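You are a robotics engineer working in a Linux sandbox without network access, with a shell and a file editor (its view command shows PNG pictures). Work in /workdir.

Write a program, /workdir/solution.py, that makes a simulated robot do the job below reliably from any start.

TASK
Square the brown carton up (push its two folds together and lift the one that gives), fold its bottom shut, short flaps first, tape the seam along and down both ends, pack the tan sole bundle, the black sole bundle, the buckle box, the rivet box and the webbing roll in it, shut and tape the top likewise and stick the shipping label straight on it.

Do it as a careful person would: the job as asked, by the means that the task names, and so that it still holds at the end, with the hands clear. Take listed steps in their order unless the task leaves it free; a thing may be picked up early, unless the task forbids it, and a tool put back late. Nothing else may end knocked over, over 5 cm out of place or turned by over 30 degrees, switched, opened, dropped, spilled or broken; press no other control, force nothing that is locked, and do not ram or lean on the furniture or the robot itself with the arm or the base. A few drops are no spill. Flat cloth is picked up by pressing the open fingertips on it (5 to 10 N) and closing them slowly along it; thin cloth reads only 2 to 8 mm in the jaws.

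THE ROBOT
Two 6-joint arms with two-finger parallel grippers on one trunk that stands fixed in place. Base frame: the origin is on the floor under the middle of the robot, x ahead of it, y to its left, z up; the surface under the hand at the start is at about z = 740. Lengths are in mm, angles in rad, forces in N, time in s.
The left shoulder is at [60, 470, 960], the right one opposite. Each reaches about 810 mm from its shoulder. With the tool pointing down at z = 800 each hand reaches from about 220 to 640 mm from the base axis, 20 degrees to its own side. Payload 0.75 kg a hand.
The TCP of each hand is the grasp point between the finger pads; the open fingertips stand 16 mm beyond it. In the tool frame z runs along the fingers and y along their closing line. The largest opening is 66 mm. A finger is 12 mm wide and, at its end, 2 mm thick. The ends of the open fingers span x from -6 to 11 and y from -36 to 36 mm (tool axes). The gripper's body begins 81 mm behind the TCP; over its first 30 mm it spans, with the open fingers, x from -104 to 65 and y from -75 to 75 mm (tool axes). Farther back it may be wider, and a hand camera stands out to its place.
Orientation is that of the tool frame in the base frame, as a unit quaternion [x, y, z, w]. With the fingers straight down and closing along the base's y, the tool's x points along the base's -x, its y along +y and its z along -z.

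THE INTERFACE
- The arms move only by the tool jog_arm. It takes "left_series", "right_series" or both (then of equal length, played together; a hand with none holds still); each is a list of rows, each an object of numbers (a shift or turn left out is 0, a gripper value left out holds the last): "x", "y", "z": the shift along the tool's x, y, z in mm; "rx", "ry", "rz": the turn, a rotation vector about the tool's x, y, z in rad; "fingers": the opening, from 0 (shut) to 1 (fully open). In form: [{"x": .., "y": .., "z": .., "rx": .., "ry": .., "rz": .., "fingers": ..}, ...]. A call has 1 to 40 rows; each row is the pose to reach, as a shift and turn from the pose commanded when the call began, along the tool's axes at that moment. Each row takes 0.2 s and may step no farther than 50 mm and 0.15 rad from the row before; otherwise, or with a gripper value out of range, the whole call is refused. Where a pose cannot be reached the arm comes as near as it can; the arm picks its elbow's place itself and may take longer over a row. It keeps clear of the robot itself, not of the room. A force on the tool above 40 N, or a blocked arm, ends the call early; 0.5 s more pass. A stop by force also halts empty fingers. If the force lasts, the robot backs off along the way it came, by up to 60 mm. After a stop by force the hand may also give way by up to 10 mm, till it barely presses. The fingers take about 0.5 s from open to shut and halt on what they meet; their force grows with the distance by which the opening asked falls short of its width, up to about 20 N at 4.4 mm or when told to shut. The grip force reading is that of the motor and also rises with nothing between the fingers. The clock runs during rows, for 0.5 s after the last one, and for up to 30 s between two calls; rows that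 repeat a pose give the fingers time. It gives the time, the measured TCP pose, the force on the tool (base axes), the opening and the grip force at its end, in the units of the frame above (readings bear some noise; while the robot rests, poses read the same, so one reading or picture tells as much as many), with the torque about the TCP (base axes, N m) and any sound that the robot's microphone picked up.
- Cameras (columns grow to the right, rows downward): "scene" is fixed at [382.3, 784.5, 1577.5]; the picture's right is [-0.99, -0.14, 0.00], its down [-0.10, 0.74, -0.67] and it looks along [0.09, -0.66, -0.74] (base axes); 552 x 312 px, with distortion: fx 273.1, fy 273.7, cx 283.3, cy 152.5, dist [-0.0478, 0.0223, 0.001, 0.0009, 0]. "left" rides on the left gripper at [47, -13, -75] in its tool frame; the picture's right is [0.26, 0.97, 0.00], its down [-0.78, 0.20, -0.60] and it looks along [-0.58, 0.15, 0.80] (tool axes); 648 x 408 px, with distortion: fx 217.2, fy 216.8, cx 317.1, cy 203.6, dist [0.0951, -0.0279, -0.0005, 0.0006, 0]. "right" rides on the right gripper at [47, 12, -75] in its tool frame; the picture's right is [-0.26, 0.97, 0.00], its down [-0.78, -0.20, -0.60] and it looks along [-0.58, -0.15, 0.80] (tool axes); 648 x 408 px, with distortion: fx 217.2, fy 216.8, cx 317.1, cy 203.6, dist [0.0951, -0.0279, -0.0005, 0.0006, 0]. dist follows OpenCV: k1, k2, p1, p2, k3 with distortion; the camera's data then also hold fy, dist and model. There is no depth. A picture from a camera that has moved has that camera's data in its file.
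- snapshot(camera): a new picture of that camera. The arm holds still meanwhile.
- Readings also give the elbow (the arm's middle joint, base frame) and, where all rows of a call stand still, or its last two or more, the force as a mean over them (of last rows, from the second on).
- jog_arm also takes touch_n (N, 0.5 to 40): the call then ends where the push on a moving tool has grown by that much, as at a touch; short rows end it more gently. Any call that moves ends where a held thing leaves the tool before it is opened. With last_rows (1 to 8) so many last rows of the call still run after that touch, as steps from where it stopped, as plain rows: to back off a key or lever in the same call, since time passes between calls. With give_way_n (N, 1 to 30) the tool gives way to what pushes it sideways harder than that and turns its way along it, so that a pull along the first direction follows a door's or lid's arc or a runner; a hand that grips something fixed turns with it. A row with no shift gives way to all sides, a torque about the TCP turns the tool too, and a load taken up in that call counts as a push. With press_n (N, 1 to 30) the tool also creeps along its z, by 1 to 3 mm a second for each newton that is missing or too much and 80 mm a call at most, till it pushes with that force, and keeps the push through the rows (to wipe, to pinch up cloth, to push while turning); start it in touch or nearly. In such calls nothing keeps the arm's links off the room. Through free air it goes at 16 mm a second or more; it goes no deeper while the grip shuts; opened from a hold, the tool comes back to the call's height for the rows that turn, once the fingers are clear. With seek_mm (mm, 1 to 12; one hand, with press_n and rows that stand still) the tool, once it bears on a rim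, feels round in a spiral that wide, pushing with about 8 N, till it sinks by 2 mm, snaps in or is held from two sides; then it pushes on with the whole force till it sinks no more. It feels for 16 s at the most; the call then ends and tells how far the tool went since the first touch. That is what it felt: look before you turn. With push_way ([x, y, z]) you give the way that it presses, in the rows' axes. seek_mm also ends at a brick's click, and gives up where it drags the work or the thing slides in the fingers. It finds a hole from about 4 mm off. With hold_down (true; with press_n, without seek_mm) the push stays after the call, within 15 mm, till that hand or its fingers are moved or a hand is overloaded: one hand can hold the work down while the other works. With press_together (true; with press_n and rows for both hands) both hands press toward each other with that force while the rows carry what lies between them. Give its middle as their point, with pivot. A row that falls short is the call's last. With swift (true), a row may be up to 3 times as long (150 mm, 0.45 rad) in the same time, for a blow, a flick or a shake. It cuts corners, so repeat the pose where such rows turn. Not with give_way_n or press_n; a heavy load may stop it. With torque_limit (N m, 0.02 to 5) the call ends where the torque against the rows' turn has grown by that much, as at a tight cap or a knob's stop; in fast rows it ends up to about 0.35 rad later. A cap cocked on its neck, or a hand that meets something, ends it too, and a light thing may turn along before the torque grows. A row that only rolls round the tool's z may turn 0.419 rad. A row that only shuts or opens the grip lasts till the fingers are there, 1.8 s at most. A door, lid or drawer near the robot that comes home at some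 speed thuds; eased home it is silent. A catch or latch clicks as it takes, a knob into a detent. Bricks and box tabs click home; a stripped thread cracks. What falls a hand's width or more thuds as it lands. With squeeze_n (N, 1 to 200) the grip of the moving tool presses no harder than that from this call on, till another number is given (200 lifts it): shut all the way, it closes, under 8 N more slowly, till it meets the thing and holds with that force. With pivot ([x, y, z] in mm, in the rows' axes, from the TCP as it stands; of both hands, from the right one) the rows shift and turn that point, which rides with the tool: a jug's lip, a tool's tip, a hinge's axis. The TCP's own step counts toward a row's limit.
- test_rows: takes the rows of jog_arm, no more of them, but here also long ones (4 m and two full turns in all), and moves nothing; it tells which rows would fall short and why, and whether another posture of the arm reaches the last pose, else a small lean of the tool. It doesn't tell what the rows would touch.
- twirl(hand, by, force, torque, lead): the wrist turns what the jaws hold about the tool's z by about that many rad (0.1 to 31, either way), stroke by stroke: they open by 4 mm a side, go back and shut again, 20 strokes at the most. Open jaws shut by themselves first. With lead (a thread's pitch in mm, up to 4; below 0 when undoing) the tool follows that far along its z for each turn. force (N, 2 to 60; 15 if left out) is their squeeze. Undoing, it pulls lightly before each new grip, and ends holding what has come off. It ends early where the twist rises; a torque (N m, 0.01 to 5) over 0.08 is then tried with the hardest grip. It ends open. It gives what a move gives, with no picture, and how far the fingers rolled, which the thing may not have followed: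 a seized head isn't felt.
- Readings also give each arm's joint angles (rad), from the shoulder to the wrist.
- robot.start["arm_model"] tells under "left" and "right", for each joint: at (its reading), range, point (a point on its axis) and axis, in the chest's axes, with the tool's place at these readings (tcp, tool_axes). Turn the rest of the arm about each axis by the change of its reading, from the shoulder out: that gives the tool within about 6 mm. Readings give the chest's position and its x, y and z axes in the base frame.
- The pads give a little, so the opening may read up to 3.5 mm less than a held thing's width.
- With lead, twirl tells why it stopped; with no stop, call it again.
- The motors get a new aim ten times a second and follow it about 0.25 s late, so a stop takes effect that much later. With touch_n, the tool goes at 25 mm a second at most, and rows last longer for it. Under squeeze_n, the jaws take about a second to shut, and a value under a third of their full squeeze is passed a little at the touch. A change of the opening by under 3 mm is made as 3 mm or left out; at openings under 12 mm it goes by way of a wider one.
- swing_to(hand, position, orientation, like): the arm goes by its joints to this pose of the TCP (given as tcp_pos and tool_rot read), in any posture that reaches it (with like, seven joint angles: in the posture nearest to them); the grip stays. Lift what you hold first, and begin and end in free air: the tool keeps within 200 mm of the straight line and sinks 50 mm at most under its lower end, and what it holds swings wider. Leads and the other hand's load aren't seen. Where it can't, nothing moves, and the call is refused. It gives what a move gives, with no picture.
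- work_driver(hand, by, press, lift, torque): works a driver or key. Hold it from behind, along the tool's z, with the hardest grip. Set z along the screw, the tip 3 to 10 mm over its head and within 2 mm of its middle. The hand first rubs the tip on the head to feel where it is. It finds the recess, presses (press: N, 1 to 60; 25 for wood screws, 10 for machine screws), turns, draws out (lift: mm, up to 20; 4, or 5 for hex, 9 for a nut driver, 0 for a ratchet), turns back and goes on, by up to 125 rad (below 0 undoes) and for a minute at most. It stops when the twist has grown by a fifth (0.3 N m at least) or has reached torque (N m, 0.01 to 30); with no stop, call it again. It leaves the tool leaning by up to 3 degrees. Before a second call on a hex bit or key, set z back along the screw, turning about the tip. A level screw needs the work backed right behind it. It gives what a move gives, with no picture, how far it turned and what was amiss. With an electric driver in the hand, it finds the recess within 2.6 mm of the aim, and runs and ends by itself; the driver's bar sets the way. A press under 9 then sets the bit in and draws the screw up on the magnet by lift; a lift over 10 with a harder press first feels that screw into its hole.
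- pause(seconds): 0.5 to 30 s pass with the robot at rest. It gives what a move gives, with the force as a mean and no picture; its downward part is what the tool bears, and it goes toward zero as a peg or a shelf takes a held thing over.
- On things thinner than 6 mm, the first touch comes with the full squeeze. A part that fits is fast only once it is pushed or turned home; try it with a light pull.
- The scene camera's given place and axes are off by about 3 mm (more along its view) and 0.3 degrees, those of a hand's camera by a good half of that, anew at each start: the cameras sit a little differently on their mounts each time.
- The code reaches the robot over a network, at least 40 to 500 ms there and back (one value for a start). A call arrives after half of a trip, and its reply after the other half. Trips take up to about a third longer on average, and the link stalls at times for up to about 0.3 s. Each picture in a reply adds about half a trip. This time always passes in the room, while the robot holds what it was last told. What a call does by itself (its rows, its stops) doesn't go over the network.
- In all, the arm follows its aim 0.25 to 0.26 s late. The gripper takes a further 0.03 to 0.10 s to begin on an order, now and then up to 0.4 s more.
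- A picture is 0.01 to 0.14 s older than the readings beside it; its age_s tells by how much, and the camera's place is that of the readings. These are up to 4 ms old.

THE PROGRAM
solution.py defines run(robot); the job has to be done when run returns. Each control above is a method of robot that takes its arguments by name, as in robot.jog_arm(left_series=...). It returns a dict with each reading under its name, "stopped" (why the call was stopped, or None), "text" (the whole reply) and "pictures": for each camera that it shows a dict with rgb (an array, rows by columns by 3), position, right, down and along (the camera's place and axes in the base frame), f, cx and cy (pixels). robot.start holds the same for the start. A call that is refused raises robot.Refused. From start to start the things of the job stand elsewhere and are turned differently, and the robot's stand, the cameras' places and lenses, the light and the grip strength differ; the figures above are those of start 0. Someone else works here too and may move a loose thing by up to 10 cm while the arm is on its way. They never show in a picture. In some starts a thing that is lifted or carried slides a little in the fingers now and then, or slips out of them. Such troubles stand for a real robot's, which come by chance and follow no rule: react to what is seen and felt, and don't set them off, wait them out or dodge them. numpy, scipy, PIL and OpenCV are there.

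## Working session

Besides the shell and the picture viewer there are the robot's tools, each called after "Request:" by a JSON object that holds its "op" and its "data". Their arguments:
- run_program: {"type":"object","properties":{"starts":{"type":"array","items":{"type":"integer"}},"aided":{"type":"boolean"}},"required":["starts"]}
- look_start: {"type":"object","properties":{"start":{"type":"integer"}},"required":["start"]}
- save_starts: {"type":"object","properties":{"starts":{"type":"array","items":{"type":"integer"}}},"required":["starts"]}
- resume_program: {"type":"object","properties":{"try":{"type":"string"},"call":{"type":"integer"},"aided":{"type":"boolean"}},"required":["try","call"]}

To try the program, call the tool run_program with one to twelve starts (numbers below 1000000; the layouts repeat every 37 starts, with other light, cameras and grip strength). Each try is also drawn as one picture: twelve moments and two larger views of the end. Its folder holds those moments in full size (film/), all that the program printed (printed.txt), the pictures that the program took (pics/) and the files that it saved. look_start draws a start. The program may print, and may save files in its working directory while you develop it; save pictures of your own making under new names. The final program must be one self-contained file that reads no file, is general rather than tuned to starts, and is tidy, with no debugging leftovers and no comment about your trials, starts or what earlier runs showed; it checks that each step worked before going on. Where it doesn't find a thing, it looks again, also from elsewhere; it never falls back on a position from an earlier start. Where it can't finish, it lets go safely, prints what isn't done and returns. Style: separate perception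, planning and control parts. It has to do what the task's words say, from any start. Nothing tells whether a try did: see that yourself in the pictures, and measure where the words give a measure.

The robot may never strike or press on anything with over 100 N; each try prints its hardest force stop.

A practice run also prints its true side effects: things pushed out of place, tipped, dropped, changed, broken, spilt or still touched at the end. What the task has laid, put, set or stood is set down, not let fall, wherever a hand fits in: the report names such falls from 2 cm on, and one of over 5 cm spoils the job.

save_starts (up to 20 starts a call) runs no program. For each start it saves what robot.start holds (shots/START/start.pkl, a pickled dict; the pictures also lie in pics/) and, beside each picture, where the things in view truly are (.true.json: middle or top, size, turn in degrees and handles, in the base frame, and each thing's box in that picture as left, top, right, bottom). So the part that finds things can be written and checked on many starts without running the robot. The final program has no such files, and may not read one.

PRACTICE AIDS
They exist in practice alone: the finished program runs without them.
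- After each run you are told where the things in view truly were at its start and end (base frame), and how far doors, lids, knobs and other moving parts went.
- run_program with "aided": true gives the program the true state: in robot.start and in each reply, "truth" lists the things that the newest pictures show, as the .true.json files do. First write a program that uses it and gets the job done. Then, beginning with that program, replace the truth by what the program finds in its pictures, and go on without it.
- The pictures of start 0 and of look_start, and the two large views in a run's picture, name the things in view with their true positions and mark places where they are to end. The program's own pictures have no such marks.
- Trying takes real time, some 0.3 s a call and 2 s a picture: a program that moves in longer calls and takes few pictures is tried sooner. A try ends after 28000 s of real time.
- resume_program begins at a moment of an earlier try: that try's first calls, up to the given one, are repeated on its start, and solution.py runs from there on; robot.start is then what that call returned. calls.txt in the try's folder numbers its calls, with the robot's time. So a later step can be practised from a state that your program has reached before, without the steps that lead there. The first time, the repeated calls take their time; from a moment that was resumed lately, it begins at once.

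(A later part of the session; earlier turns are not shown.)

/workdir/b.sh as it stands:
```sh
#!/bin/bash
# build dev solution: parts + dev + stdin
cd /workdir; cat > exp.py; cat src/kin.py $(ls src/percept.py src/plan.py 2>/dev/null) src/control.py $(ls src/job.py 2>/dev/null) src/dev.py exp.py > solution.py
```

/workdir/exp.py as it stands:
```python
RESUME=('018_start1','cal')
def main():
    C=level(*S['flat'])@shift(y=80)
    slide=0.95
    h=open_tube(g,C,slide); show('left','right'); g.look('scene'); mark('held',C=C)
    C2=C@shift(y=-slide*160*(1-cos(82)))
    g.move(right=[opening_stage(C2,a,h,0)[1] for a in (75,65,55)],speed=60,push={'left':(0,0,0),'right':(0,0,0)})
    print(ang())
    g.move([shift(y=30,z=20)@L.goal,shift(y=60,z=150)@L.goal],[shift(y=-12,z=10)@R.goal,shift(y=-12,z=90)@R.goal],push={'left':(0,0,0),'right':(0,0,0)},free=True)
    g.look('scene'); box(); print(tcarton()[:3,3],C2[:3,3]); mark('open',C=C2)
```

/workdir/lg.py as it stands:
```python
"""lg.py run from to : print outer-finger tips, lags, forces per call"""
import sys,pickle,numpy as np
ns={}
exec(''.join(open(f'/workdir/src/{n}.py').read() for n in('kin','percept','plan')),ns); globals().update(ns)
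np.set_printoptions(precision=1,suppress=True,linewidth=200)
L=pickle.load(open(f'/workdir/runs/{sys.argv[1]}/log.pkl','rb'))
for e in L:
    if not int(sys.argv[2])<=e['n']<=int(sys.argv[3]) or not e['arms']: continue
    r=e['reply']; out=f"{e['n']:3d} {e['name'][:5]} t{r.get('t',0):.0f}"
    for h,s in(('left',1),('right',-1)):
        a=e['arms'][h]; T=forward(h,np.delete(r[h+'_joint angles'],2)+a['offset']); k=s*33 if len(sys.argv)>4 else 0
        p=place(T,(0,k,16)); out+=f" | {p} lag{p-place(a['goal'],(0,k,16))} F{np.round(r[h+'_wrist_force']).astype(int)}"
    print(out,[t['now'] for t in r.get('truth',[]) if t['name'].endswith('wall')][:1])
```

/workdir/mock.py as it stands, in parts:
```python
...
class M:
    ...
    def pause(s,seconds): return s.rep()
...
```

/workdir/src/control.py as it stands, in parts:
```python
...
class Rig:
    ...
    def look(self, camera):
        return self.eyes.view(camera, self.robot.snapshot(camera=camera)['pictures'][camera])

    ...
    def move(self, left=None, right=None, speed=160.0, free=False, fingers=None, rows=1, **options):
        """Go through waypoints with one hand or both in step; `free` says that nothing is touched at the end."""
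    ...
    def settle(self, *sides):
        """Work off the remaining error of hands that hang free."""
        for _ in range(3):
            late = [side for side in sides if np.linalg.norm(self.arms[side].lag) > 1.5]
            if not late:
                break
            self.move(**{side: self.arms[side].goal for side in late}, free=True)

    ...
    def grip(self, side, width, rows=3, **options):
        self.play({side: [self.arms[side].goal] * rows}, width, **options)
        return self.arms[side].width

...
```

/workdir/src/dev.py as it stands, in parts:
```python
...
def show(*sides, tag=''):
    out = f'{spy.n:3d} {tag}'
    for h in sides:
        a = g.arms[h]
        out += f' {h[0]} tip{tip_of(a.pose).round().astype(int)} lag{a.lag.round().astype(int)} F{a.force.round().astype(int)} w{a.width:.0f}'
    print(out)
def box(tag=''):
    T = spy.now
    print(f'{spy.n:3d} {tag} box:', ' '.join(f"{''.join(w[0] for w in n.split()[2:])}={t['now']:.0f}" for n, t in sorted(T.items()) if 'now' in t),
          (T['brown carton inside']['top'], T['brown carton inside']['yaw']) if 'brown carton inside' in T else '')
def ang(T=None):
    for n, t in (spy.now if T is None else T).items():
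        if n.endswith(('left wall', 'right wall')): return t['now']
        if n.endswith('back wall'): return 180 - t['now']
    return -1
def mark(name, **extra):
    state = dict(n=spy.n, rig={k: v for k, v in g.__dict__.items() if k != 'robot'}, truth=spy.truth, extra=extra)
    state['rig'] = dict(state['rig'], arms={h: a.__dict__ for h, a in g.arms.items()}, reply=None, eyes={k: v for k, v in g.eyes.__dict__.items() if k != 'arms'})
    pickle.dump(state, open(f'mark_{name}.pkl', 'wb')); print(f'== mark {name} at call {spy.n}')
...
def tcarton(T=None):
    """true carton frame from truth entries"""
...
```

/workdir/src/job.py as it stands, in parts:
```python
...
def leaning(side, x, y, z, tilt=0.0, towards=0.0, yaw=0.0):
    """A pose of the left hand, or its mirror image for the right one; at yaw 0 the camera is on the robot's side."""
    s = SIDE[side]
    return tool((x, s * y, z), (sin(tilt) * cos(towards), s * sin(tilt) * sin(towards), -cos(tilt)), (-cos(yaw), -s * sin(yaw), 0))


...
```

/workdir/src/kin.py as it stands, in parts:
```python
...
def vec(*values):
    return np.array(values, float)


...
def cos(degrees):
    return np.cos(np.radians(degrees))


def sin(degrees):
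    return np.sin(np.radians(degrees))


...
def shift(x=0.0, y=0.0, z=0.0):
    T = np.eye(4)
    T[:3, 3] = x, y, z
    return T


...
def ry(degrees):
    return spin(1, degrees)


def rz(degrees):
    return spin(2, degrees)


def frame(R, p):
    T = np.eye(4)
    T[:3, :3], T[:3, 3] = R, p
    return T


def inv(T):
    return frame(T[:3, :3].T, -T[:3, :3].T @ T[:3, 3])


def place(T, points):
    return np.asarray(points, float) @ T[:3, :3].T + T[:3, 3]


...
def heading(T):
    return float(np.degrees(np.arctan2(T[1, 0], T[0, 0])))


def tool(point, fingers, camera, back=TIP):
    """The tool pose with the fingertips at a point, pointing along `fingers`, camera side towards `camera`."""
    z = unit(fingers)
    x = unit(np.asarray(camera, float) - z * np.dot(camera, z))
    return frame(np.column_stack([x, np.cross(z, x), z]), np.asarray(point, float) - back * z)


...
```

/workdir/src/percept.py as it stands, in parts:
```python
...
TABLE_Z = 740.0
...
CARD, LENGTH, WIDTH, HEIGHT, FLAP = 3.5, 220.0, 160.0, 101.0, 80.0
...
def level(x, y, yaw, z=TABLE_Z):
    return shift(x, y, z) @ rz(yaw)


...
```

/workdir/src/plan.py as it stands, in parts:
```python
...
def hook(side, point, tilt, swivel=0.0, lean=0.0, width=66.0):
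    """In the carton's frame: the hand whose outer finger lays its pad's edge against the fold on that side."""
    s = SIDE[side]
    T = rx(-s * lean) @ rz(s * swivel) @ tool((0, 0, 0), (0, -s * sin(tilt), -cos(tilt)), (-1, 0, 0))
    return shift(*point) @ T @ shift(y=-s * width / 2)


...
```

Request:
{"op": "resume_program", "data": {"try": "runs/018_start1", "call": 25, "aided": true}}

```text
start 1: the program ran to its end; ended at 73 s after 19 calls; force stops 0; side effects: none; picture: runs/032_start1/film.png
truly, at the start (base frame, mm): tan sole bundle middle [405.0, -250.0, 768.0], turned -87.0 degrees; brown carton inside top [395.0, 100.0, 823.0], turned -90.0 degrees; black sole bundle middle [405.0, -340.0, 768.0], turned -87.0 degrees; buckle box middle [560.0, -242.0, 767.0], turned -94.0 degrees; rivet box middle [560.0, -320.0, 765.0], turned -94.0 degrees; webbing roll middle [545.0, -403.0, 761.0], turned -90.0 degrees; shipping label middle [525.0, 460.0, 824.0], turned -90.0 degrees; brown carton right bottom flap middle [353.0, -90.0, 745.0], turned to -0.0 degrees (shut 90.0, open 0.0); brown carton back bottom flap middle [349.0, -60.0, 751.0], turned to 0.0 degrees (shut 90.0, open 0.0); brown carton back wall middle [440.0, -60.0, 751.0], turned to 178.0 degrees (shut 90.0, open 0.0); sample board middle [470.0, -325.0, 744.0], turned -90.0 degrees; brown carton left bottom flap middle [353.0, 130.0, 748.0], turned to 0.0 degrees (shut 90.0, open 0.0); brown carton front bottom flap middle [349.0, 100.0, 742.0], turned to 0.0 degrees (shut 90.0, open 0.0); brown carton back top flap middle [531.0, -60.0, 751.0], turned to 0.0 degrees (shut 90.0, open 0.0); brown carton left wall middle [440.0, 130.0, 748.0], turned to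 2.0 degrees (shut 90.0, open 0.0); brown carton left top flap middle [527.0, 130.0, 748.0], turned to 0.0 degrees (shut 90.0, open 0.0)
truly, at the end (base frame, mm): brown carton middle [431.0, -20.0, 742.0], turned -89.0 degrees; brown carton inside top [387.0, -20.0, 824.0], turned -89.0 degrees; black sole bundle middle [405.0, -340.0, 768.0], turned -87.0 degrees; buckle box middle [560.0, -242.0, 767.0], turned -94.0 degrees; rivet box middle [560.0, -320.0, 765.0], turned -94.0 degrees; webbing roll middle [545.0, -403.0, 761.0], turned -90.0 degrees; shipping label middle [525.0, 460.0, 824.0], turned -90.0 degrees; brown carton back wall middle [433.0, -161.0, 820.0], turned to 152.3 degrees (shut 90.0, open 0.0); brown carton left wall middle [431.0, 20.0, 783.0], turned to 27.7 degrees (shut 90.0, open 0.0); brown carton back bottom flap middle [342.0, -163.0, 820.0], turned to 0.0 degrees (shut 90.0, open 0.0); brown carton back top flap middle [524.0, -160.0, 820.0], turned to 0.0 degrees (shut 90.0, open 0.0); brown carton left bottom flap middle [343.0, 19.0, 783.0], turned to 0.0 degrees (shut 90.0, open 0.0); brown carton right wall middle [434.0, -202.0, 779.0], turned to 27.7 degrees (shut 90.0, open 0.0); red tape gun middle [453.0, 311.0, 778.0], turned 0.0 degrees; brown carton right bottom flap middle [346.0, -203.0, 779.0], turned to -0.0 degrees (shut 90.0, open 0.0); brown carton left top flap middle [518.0, 21.0, 783.0], turned to 0.0 degrees (shut 90.0, open 0.0)
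truly, parts that move: brown carton right bottom flap turns from 90 (shut) to 0 (open) degrees: -0 at the start, -0 to -0 on the way, -0 at the end; brown carton back bottom flap turns from 90 (shut) to 0 (open) degrees: 0 at the start, 0 to 0 on the way, 0 at the end; brown carton back wall turns from 90 (shut) to 0 (open) degrees: 178 at the start, 93.8 to 178 on the way, 152.3 at the end; brown carton left bottom flap turns from 90 (shut) to 0 (open) degrees: 0 at the start, 0 to 0 on the way, 0 at the end; brown carton front bottom flap turns from 90 (shut) to 0 (open) degrees: 0 at the start, 0 to 0.1 on the way, 0.1 at the end; brown carton back top flap turns from 90 (shut) to 0 (open) degrees: 0 at the start, 0 to 0 on the way, 0 at the end; brown carton left wall turns from 90 (shut) to 0 (open) degrees: 2 at the start, 2 to 86.2 on the way, 27.7 at the end; brown carton left top flap turns from 90 (shut) to 0 (open) degrees: 0 at the start, 0 to 0 on the way, 0 at the end
span 379.62408300886403 371.9742684638952 28.9
max 84.5
 40  l tip[409  99 752] lag[10  6  1] F[-2  9  2] w66 r tip[ 428 -119  916] lag[-2 11 11] F[-1 -4  8] w66
== mark held at call 41
55.1
 44  box: bbf=0 btf=0 bw=152 lbf=0 lw=28 rbf=-0 rw=28 ([387.0, -20.0, 824.0], -89.0)
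[431.  -19.8 740.5] [440.5 -29.8 740. ]
== mark open at call 44
```

```bash
cd /workdir; python3 lg.py 032_start1 26 44 o | cut -c1-150
```

```text
 26 jog_a t47 | [429.3 223.5 759.3] lag[-1.4 -0.6  1.3] F[ 0 -1  2] | [ 430.9 -181.6  765.7] lag[0.5 0.3 1.2] F[1 1 1] [2.0]
 27 jog_a t49 | [431.9 217.  741.7] lag[ 1.2  0.9 -0.3] F[-3  3  1] | [ 430.  -174.1  747.7] lag[-0.3 -0.2 -0.8] F[-2 -3  1] [2.0]
 28 jog_a t50 | [431.1 211.6 741.1] lag[ 0.4  2.  -0.9] F[-4  3  1] | [ 431.8 -168.6  749.1] lag[ 1.5 -1.2  0.6] F[-4 -4  1] [2.0]
 29 jog_a t52 | [431.2 211.  741.3] lag[ 0.5  1.4 -0.7] F[-2 11  2] | [ 431.3 -168.6  748.3] lag[ 1.  -1.2 -0.2] F[ -4 -11   3] [2.0]
 30 jog_a t53 | [431.3 210.8 740.5] lag[ 0.6  1.3 -1.5] F[-1 12  1] | [ 430.7 -168.8  748.3] lag[ 0.4 -1.4 -5.8] F[  2 -11  -4] [2.0]
 31 jog_a t54 | [430.2 210.6 740.5] lag[-0.5  1.4 -1.5] F[-2 17  2] | [ 430.9 -168.   754.4] lag[ 0.6 -0.7 -5.2] F[  2 -16  -4] [4.0]
 32 jog_a t55 | [430.4 210.4 740.5] lag[-0.3  2.6 -1.5] F[-4 19  0] | [ 429.9 -167.2  765.7] lag[-0.5  0.1 -5. ] F[  1 -15  -3] [8.2]
 33 jog_a t58 | [431.7 210.8 741.4] lag[ 1.   0.  -0.6] F[-4 19  0] | [ 429.1 -166.7  773.8] lag[-1.3  0.5 -5.1] F[  0 -16  -1] [11.2]
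 34 jog_a t61 | [433.4 212.9 741.3] lag[ 2.7  2.2 -0.7] F[-3 17  0] | [ 428.5 -165.9  780.8] lag[-1.8  1.2 -6.2] F[  0 -15  -2] [13.9]
 35 jog_a t62 | [434.1 208.2 741.2] lag[ 3.4  3.3 -1. ] F[-5 18  1] | [ 428.1 -163.9  801.4] lag[-2.3  2.9 -3.5] F[ -1 -13   0] [21.3]
 36 jog_a t63 | [435.1 202.5 741.1] lag[ 4.5  5.6 -1.1] F[-3 16  0] | [ 428.1 -160.9  820.1] lag[-2.2  5.5 -0.8] F[ 4 -7  2] [28.9]
 37 jog_a t65 | [436.7 178.3 742.5] lag[ 6.   4.8 -0.2] F[-1 16  1] | [ 427.9 -158.8  855.2] lag[-2.5  6.2  4.2] F[ 2 -9  7] [45.5]
 38 jog_a t66 | [438.6 149.  743.8] lag[8.  6.8 0.2] F[ 1 12  3] | [ 427.7 -155.4  880.4] lag[-2.6  8.   7. ] F[ 1 -7 10] [60.7]
 39 jog_a t67 | [442.  122.4 744.6] lag[11.4  9.6  0.4] F[ 2 11  3] | [ 426.2 -152.1  894.2] lag[-4.1  9.8  9.1] F[ 0 -4  9] [72.8]
 40 jog_a t68 | [441.   93.9 745.4] lag[10.4  7.3  0.7] F[-2  9  2] | [ 428.3 -148.7  901. ] lag[-2.  11.8  9.6] F[-1 -4  8] [84.5]Traceback (most recent call last):
  File "/workdir/lg.py", line 11, in <module>
    a=e['arms'][h]; T=forward(h,np.delete(r[h+'_joint angles'],2)+a['offset']); k=s*33 if len(sys.argv)>4 else 0
                                          ~^^^^^^^^^^^^^^^^^^^
KeyError: 'left_joint angles'
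```

```bash
cd /workdir
./b.sh <<'E'
RESUME=('032_start1','held')
def main():
    C=S['C']@shift(y=-0.95*160*(1-cos(82))+9)
    def notch(a,dz=0,dy=0): return C@hook('right',(-10,-110-160*cos(a)+dy,3.5+160*sin(a)+dz),20)
    def at(a,v,h,left=None,**k):
        g.move(left=left,right=notch(a),speed=50,rows=3,push={'right':(0,h,-v),'left':(0,0,0)},**k); show('right',tag=f'{a} ang {ang()} C {tcarton()[:3,3].round()}')
    L0=L.goal
    g.move(right=notch(88),rows=3,push={'right':(0,7,-20)}); show('left','right',tag=f'{ang()}')
    at(96,20,6,shift(y=30,z=5)@L0); at(106,16,4,shift(y=80,z=30)@L0); at(118,12,3,shift(y=130,z=90)@L0); at(134,11,2); spy.pause(seconds=5); print(ang())
    at(115,8,1); at(95,6,1); at(75,4,1); at(60,2,0); at(48,0,0)
    g.move(right=[notch(48,15,-10),notch(48,90,-10)],free=True); g.look('scene'); box(); mark('open')
E
python3 mock.py 1 2>&1| grep -i -E -A3 "trouble|row|error"
```

```text
(no output)
```

Request:
{"op": "resume_program", "data": {"try": "runs/032_start1", "call": 41, "aided": true}}

```text
start 1: the program ran to its end; ended at 94 s after 13 calls; force stops 0; side effects: none; picture: runs/033_start1/film.png
truly, at the start (base frame, mm): tan sole bundle middle [405.0, -250.0, 768.0], turned -87.0 degrees; brown carton inside top [395.0, 100.0, 823.0], turned -90.0 degrees; black sole bundle middle [405.0, -340.0, 768.0], turned -87.0 degrees; buckle box middle [560.0, -242.0, 767.0], turned -94.0 degrees; rivet box middle [560.0, -320.0, 765.0], turned -94.0 degrees; webbing roll middle [545.0, -403.0, 761.0], turned -90.0 degrees; shipping label middle [525.0, 460.0, 824.0], turned -90.0 degrees; brown carton right bottom flap middle [353.0, -90.0, 745.0], turned to -0.0 degrees (shut 90.0, open 0.0); brown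 carton back bottom flap middle [349.0, -60.0, 751.0], turned to 0.0 degrees (shut 90.0, open 0.0); brown carton back wall middle [440.0, -60.0, 751.0], turned to 178.0 degrees (shut 90.0, open 0.0); sample board middle [470.0, -325.0, 744.0], turned -90.0 degrees; brown carton left bottom flap middle [353.0, 130.0, 748.0], turned to 0.0 degrees (shut 90.0, open 0.0); brown carton front bottom flap middle [349.0, 100.0, 742.0], turned to 0.0 degrees (shut 90.0, open 0.0); brown carton back top flap middle [531.0, -60.0, 751.0], turned to 0.0 degrees (shut 90.0, open 0.0); brown carton left wall middle [440.0, 130.0, 748.0], turned to 2.0 degrees (shut 90.0, open 0.0); brown carton left top flap middle [527.0, 130.0, 748.0], turned to 0.0 degrees (shut 90.0, open 0.0)
truly, at the end (base frame, mm): brown carton middle [449.0, -22.0, 742.0], turned -91.0 degrees; tan sole bundle middle [405.0, -250.0, 768.0], turned -87.0 degrees; black sole bundle middle [405.0, -340.0, 768.0], turned -87.0 degrees; buckle box middle [560.0, -242.0, 767.0], turned -94.0 degrees; rivet box middle [560.0, -320.0, 765.0], turned -94.0 degrees; webbing roll middle [545.0, -403.0, 761.0], turned -90.0 degrees; shipping label middle [525.0, 460.0, 824.0], turned -90.0 degrees; red tape gun middle [453.0, 311.0, 778.0], turned 0.0 degrees; brown carton back wall middle [448.0, -110.0, 879.0], turned to 123.5 degrees (shut 90.0, open 0.0); brown carton back bottom flap middle [357.0, -109.0, 879.0], turned to -0.0 degrees (shut 90.0, open 0.0); brown carton right wall middle [447.0, -178.0, 809.0], turned to 56.5 degrees (shut 90.0, open 0.0); brown carton back top flap middle [539.0, -111.0, 879.0], turned to 0.0 degrees (shut 90.0, open 0.0); brown carton right bottom flap middle [360.0, -176.0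, 809.0], turned to -0.0 degrees (shut 90.0, open 0.0); tape and label board middle [460.0, 385.0, 744.0], turned -90.0 degrees; brown carton left bottom flap middle [363.0, 47.0, 811.0], turned to 0.0 degrees (shut 90.0, open 0.0); brown carton left wall middle [450.0, 45.0, 811.0], turned to 56.5 degrees (shut 90.0, open 0.0)
truly, parts that move: brown carton right bottom flap turns from 90 (shut) to 0 (open) degrees: -0 at the start, -0 to -0 on the way, -0 at the end; brown carton back bottom flap turns from 90 (shut) to 0 (open) degrees: 0 at the start, 0 to 0 on the way, -0 at the end; brown carton back wall turns from 90 (shut) to 0 (open) degrees: 178 at the start, 45 to 178 on the way, 123.5 at the end; brown carton left bottom flap turns from 90 (shut) to 0 (open) degrees: 0 at the start, 0 to 0 on the way, 0 at the end; brown carton front bottom flap turns from 90 (shut) to 0 (open) degrees: 0 at the start, 0 to 0.9 on the way, 0.9 at the end; brown carton back top flap turns from 90 (shut) to 0 (open) degrees: 0 at the start, 0 to 0 on the way, 0 at the end; brown carton left wall turns from 90 (shut) to 0 (open) degrees: 2 at the start, 2 to 135 on the way, 56.5 at the end; brown carton left top flap turns from 90 (shut) to 0 (open) degrees: 0 at the start, 0 to 0 on the way, -0 at the end
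 42 93.0 l tip[405  94 752] lag[7 2 1] F[-3  7  2] w66 r tip[ 430 -100  915] lag[-1  5  0] F[-1 -5 17] w65
 43 96 ang 98.3 C [443. -22. 740.] r tip[430 -78 914] lag[0 5 0] F[ 1 -2 15] w65
 44 106 ang 108.7 C [443. -23. 741.] r tip[430 -50 907] lag[ 0  6 -2] F[ 1 -1 12] w65
 45 118 ang 122.6 C [442. -24. 740.] r tip[420 -16 891] lag[-10   9  -5] F[-4 -1  5] w65
 46 134 ang 135.0 C [446. -26. 740.] r tip[431   9 869] lag[ 1 -2 -1] F[-6 -9 11] w66
135.0
 48 115 ang 125.0 C [440. -44. 740.] r tip[426 -31 886] lag[ -4   1 -13] F[6 6 0] w66
 49 95 ang 105.3 C [440. -44. 740.] r tip[426 -81 910] lag[-4  5 -4] F[3 4 3] w66
 50 75 ang 86.0 C [440. -44. 740.] r tip[ 427 -135  914] lag[-4  7  5] F[0 2 7] w66
 51 60 ang 60.0 C [449. -23. 740.] r tip[ 432 -181  892] lag[ 1 -1 -1] F[5 2 2] w66
 52 48 ang 49.099999999999994 C [449. -22. 741.] r tip[ 432 -206  874] lag[2 1 0] F[5 2 0] w66
 54  box: bbf=-0 btf=0 bw=124 lbf=0 lw=56 rbf=-0 rw=56 
== mark open at call 54
```

```bash
cd /workdir
cat >> src/percept.py <<'E'


def tube_middle(shear):
    return vec(0, -WIDTH / 2 * cos(shear), CARD + WIDTH / 2 * sin(shear))


def standing(x, y, yaw, shear=90.0, up='bottom'):
    """The carton's frame when it stands with that end up; yaw is the heading of its long walls."""
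    height = HEIGHT / 2 + (FLAP if up == 'bottom' else CARD)
    return (level(x, y, yaw - 90, TABLE_Z + height) @ ry(90 if up == 'bottom' else -90) @ shift(*-tube_middle(shear)))
E
./b.sh <<'E'
RESUME=('033_start1','open')
def main():
    C=tcarton(); C=level(*C[:2,3],heading(C)); a=ang(); mid=tube_middle(a)
    u=vec(cos(25),sin(25),0)
    G=tool((-130.5+42,mid[1],5.25+160*sin(a)),u,(sin(25),-cos(25),0))
    g.move(leaning('left',350,300,1000),shift(z=60)@R.goal,free=True)
    pre=C@G@shift(z=-60)
    g.move(right=[shift(z=130)@pre,pre],fingers=40,free=True); g.settle('right'); show('right'); g.look('right')
    g.move(right=C@G,speed=60,free=True); g.settle('right'); print(g.grip('right',0,rows=5)); show('right'); box()
    M=shift(*mid); A=C@M; B=standing(430,10,40,a)@M; H=inv(M)@G
    up=shift(z=190+740-A[2,3])@A
    way=[up@H]+[frame((rz(-50*k)@A@ry(97*k))[:3,:3],up[:3,3]*(1-k)+k*(B[:3,3]+(0,0,45)))@H for k in (.25,.5,.75,1)]
    for T in way:
        g.move(right=T,speed=120,free=True); T=tcarton(); print(spy.n,'axis',T[:3,0].round(2),place(T,mid).round(),ang(),R.width)
    box(); g.look('scene')
    g.move(right=shift(z=-40)@R.goal,speed=50); T=tcarton(); print('axis',T[:3,0].round(2),place(T,mid).round()); box()
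    g.move(right=B@H,speed=30); T=tcarton(); print('axis',T[:3,0].round(2),place(T,mid).round()); box(); show('right')
    g.grip('right',30); g.move(right=R.goal@shift(z=-70),free=True); g.look('scene'); T=tcarton(); print('axis',T[:3,0].round(2),place(T,mid).round(),T[:3,1]); box(); mark('stood')
E
python3 mock.py 1 2>&1| grep -i -E -A3 "trouble|row|error"
```

```text
(no output)
```

Request:
{"op": "resume_program", "data": {"try": "runs/033_start1", "call": 54, "aided": true}}

```text
start 1: the program ran to its end; ended at 130 s after 22 calls; force stops 0; side effects: none; picture: runs/034_start1/film.png
truly, at the start (base frame, mm): tan sole bundle middle [405.0, -250.0, 768.0], turned -87.0 degrees; brown carton inside top [395.0, 100.0, 823.0], turned -90.0 degrees; black sole bundle middle [405.0, -340.0, 768.0], turned -87.0 degrees; buckle box middle [560.0, -242.0, 767.0], turned -94.0 degrees; rivet box middle [560.0, -320.0, 765.0], turned -94.0 degrees; webbing roll middle [545.0, -403.0, 761.0], turned -90.0 degrees; shipping label middle [525.0, 460.0, 824.0], turned -90.0 degrees; brown carton right bottom flap middle [353.0, -90.0, 745.0], turned to -0.0 degrees (shut 90.0, open 0.0); brown carton back bottom flap middle [349.0, -60.0, 751.0], turned to 0.0 degrees (shut 90.0, open 0.0); brown carton back wall middle [440.0, -60.0, 751.0], turned to 178.0 degrees (shut 90.0, open 0.0); sample board middle [470.0, -325.0, 744.0], turned -90.0 degrees; brown carton left bottom flap middle [353.0, 130.0, 748.0], turned to 0.0 degrees (shut 90.0, open 0.0); brown carton front bottom flap middle [349.0, 100.0, 742.0], turned to 0.0 degrees (shut 90.0, open 0.0); brown carton back top flap middle [531.0, -60.0, 751.0], turned to 0.0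 degrees (shut 90.0, open 0.0); brown carton left wall middle [440.0, 130.0, 748.0], turned to 2.0 degrees (shut 90.0, open 0.0); brown carton left top flap middle [527.0, 130.0, 748.0], turned to 0.0 degrees (shut 90.0, open 0.0)
truly, at the end (base frame, mm): brown carton middle [354.0, 69.0, 871.0], turned -140.0 degrees; brown carton inside top [407.0, 6.0, 916.0], turned -140.0 degrees; black sole bundle middle [405.0, -340.0, 768.0], turned -87.0 degrees; buckle box middle [560.0, -242.0, 767.0], turned -94.0 degrees; rivet box middle [560.0, -320.0, 765.0], turned -94.0 degrees; shipping label middle [525.0, 460.0, 824.0], turned -90.0 degrees; brown carton back bottom flap middle [439.0, -72.0, 963.0], turned to -1.0 degrees (shut 90.0, open 0.0); brown carton right bottom flap middle [311.0, -73.0, 959.0], turned to -0.0 degrees (shut 90.0, open 0.0); brown carton left bottom flap middle [482.0, 70.0, 959.0], turned to 0.0 degrees (shut 90.0, open 0.0); brown carton back wall middle [439.0, -72.0, 871.0], turned to 99.4 degrees (shut 90.0, open 0.0); brown carton front bottom flap middle [355.0, 68.0, 963.0], turned to 0.9 degrees (shut 90.0, open 0.0); brown carton right wall middle [311.0, -73.0, 871.0], turned to 80.6 degrees (shut 90.0, open 0.0); brown carton left wall middle [482.0, 70.0, 871.0], turned to 80.6 degrees (shut 90.0, open 0.0); brown carton back top flap middle [439.0, -71.0, 780.0], turned to 0.1 degrees (shut 90.0, open 0.0); red tape gun middle [453.0, 311.0, 778.0], turned 0.0 degrees; brown carton left top flap middle [482.0, 70.0, 784.0], turned to -0.0 degrees (shut 90.0, open 0.0)
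truly, parts that move: brown carton right bottom flap turns from 90 (shut) to 0 (open) degrees: -0 at the start, -0 to -0 on the way, -0 at the end; brown carton back bottom flap turns from 90 (shut) to 0 (open) degrees: 0 at the start, -2.6 to 1.3 on the way, -1 at the end; brown carton back wall turns from 90 (shut) to 0 (open) degrees: 178 at the start, 45 to 178 on the way, 99.4 at the end; brown carton left bottom flap turns from 90 (shut) to 0 (open) degrees: 0 at the start, 0 to 0 on the way, 0 at the end; brown carton front bottom flap turns from 90 (shut) to 0 (open) degrees: 0 at the start, 0 to 0.9 on the way, 0.9 at the end; brown carton back top flap turns from 90 (shut) to 0 (open) degrees: 0 at the start, 0 to 0.1 on the way, 0.1 at the end; brown carton left wall turns from 90 (shut) to 0 (open) degrees: 2 at the start, 2 to 135 on the way, 80.6 at the end; brown carton left top flap turns from 90 (shut) to 0 (open) degrees: 0 at the start, 0 to 0 on the way, -0 at the end
 59  r tip[305 -88 877] lag[ 0  2 -2] F[ 0  2 -1] w40
2.6
 65  r tip[360 -65 878] lag[ 0 -1 -1] F[ 0 -3  2] w3
 65  box: bbf=0 btf=0 bw=124 fbf=1 ftf=0 lbf=0 ltf=-0 lw=56 rbf=-0 ([404.0, -21.0, 823.0], -91.0)
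66 axis [ 1. -0. -0.] [ 442. -128.  900.] 80.3 2.6
67 axis [ 0.9 -0.2 -0.4] [ 413. -101.  904.] 80.6 2.6
68 axis [ 0.6 -0.3 -0.8] [394. -75. 908.] 80.6 2.6
69 axis [ 0.3 -0.2 -0.9] [380. -46. 910.] 80.6 2.6
70 axis [-0.1  0.1 -1. ] [368. -12. 910.] 80.6 2.6
 70  box: bbf=-2 btf=0 bw=99 fbf=1 ftf=0 lbf=0 ltf=-0 lw=81 rbf=-0 ([413.0, 4.0, 954.0], -141.0)
axis [-0.   0.1 -1. ] [368. -11. 877.]
 72  box: bbf=-3 btf=0 bw=99 fbf=1 ftf=0 lbf=0 ltf=-0 lw=81 rbf=-0 ([412.0, 4.0, 921.0], -141.0)
axis [ 0. -0. -1.] [364. -11. 874.]
 73  box: bbf=-1 btf=0 bw=99 fbf=1 ftf=0 lbf=0 ltf=-0 lw=81 rbf=-0 ([406.0, 8.0, 918.0], -140.0)
 73  r tip[472 -41 964] lag[-2  2  5] F[-5 -6 -2] w3
axis [-0.  0. -1.] [365. -12. 871.] [ 0.8  0.6 -0. ]
 76  box: bbf=-1 btf=0 bw=99 fbf=1 ftf=0 lbf=0 ltf=-0 lw=81 rbf=-0 rw=81 ([407.0, 6.0, 916.0], -140.0)
== mark stood at call 76
```

```bash
cd /workdir; ls; wc -l src/*.py; cat b.sh; cat src/dev.py
```

```text
an1.py
an2.py
an3.py
an4.py
b.sh
cal1.py
cal2.py
colors.py
design.py
exp.py
lay.py
lg.py
lib0.py
mock.py
mont.py
pics
plot.py
runs
shots
solution.py
src
start0
t1.py
t2.py
truthutil.py
v
vlib.py
  188 src/control.py
   81 src/dev.py
   94 src/dev0.py
   68 src/job.py
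  170 src/kin.py
  412 src/percept.py
   55 src/plan.py
 1068 total
#!/bin/bash
# build dev solution: parts + dev + stdin
cd /workdir; cat > exp.py; cat src/kin.py $(ls src/percept.py src/plan.py 2>/dev/null) src/control.py $(ls src/job.py 2>/dev/null) src/dev.py exp.py > solution.py


import pickle, os, sys, copy
np.set_printoptions(precision=1, suppress=True, linewidth=200)
RESUME = None
class Spy:
    """dev proxy: counts calls, logs replies and state"""
    def __init__(s, robot):
        s.r = robot; s.Refused = robot.Refused; s.start = robot.start; s.n = 0; s.truth = {}; s.log = []; s.rig = None; s.now={}
        s.see(robot.start, 'start', {})
    def see(s, r, name, kw):
        s.now = {t['name']: t for t in r.get('truth', [])}
        s.truth.update(s.now)
        pics = r.get('pictures', {})
        for c, p in pics.items():
            if not MOCK: cv2.imwrite(f'p{s.n:03d}_{c}.png', np.ascontiguousarray(p['rgb'][:, :, ::-1]))
        e = {k: v for k, v in r.items() if k != 'pictures'}
        e['cams'] = {c: {k: v for k, v in p.items() if k != 'rgb'} for c, p in pics.items()}
        s.log.append(dict(n=s.n, name=name, reply=e, eyes=copy.deepcopy({k: v for k, v in s.rig.eyes.__dict__.items() if k != 'arms'}) if s.rig else None, arms=copy.deepcopy({h: a.__dict__ for h, a in s.rig.arms.items()}) if s.rig else None))
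        extra = [l for l in r.get('text', '').split('\n') if not l.startswith(('t:', 'left_', 'right_', 'chest', 'left joints', 'right joints', 'taken'))]
        extra=[l for l in extra if l and not (l.startswith('stops so far') and not r['stopped'])]
        if extra and name != 'start': print(f'   !!{s.n}', ' / '.join(extra)[:230])
    def __getattr__(s, name):
        def call(**kw):
            r = getattr(s.r, name)(**kw); s.n += 1; s.see(r, name, kw); return r
        return call
def show(*sides, tag=''):
    out = f'{spy.n:3d} {tag}'
    for h in sides:
        a = g.arms[h]
        out += f' {h[0]} tip{tip_of(a.pose).round().astype(int)} lag{a.lag.round().astype(int)} F{a.force.round().astype(int)} w{a.width:.0f}'
    print(out)
def box(tag=''):
    T = spy.now
    print(f'{spy.n:3d} {tag} box:', ' '.join(f"{''.join(w[0] for w in n.split()[2:])}={t['now']:.0f}" for n, t in sorted(T.items()) if 'now' in t),
          (T['brown carton inside']['top'], T['brown carton inside']['yaw']) if 'brown carton inside' in T else '')
def ang(T=None):
    for n, t in (spy.now if T is None else T).items():
        if n.endswith(('left wall', 'right wall')): return t['now']
        if n.endswith('back wall'): return 180 - t['now']
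    return -1
def mark(name, **extra):
    state = dict(n=spy.n, rig={k: v for k, v in g.__dict__.items() if k != 'robot'}, truth=spy.truth, extra=extra)
    state['rig'] = dict(state['rig'], arms={h: a.__dict__ for h, a in g.arms.items()}, reply=None, eyes={k: v for k, v in g.eyes.__dict__.items() if k != 'arms'})
    pickle.dump(state, open(f'mark_{name}.pkl', 'wb')); print(f'== mark {name} at call {spy.n}')
MOCK = False
def run(robot):
    global g, spy, L, R, S
    spy = Spy(robot); g = Rig(spy); spy.rig = g; S = {}
    if RESUME:
        state = pickle.load(open(f'/workdir/runs/{RESUME[0]}/mark_{RESUME[1]}.pkl', 'rb'))
        for h, d in state['rig'].pop('arms').items(): g.arms[h].__dict__.update(d)
        g.eyes.__dict__.update(state['rig'].pop('eyes'))
        state['rig'].pop('reply'); g.__dict__.update(state['rig'])
        spy.n = state['n']; spy.truth = dict(state['truth'], **spy.truth); S = state['extra']
        if MOCK: robot.adopt(g)
    L, R = g.arms['left'], g.arms['right']
    try: main()
    except Trouble as e:
        import traceback; print('TROUBLE', e, [f.lineno for f in traceback.extract_tb(sys.exc_info()[2]) if f.name == 'main'], traceback.extract_tb(sys.exc_info()[2])[1].line)
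    finally: pickle.dump(spy.log, open('log.pkl', 'wb'))

def tcarton(T=None):
    """true carton frame from truth entries"""
    T = spy.now if T is None else T
    a = ang(T)
    if a < 0: a = spy.__dict__.get('shear', 2.0)
    spy.shear = a
    fl = {(n.split()[3], n.split()[2]): t['now'] for n, t in T.items() if n.endswith('flap')}
    pl = carton_plates(a, fl); A, B, U, V = [], [], [], []
    ys = dict(front=(0, 1, 0), left=(0, -cos(a), sin(a)), back=(0, -1, 0), right=(0, cos(a), -sin(a)))
    for n, t in T.items():
        w = n.split()
        if n == 'brown carton': A.append(pl['front'].mean(0)); B.append(t['centre'])
        elif n.endswith('wall') and w[0] == 'brown': A.append(pl[w[2]].mean(0)); B.append(t['centre']); U.append((-1, 0, 0)); V.append(t['axis'])
        elif n.endswith('flap'): A.append(pl[w[3], w[2]].mean(0)); B.append(t['centre']); U.append(vec(*ys[w[2]]) * (1 if w[3] == 'bottom' else -1)); V.append(t['axis'])
    if len(A) < 2: return None
    A, B = np.array(A), np.array(B, float)
    M = (B - B.mean(0)).T @ (A - A.mean(0)) + 3000 * np.array(V).T @ np.array(U)
    u, _, vt = np.linalg.svd(M); Rm = u @ np.diag([1, 1, np.linalg.det(u @ vt)]) @ vt
    return frame(Rm, B.mean(0) - Rm @ A.mean(0))
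```

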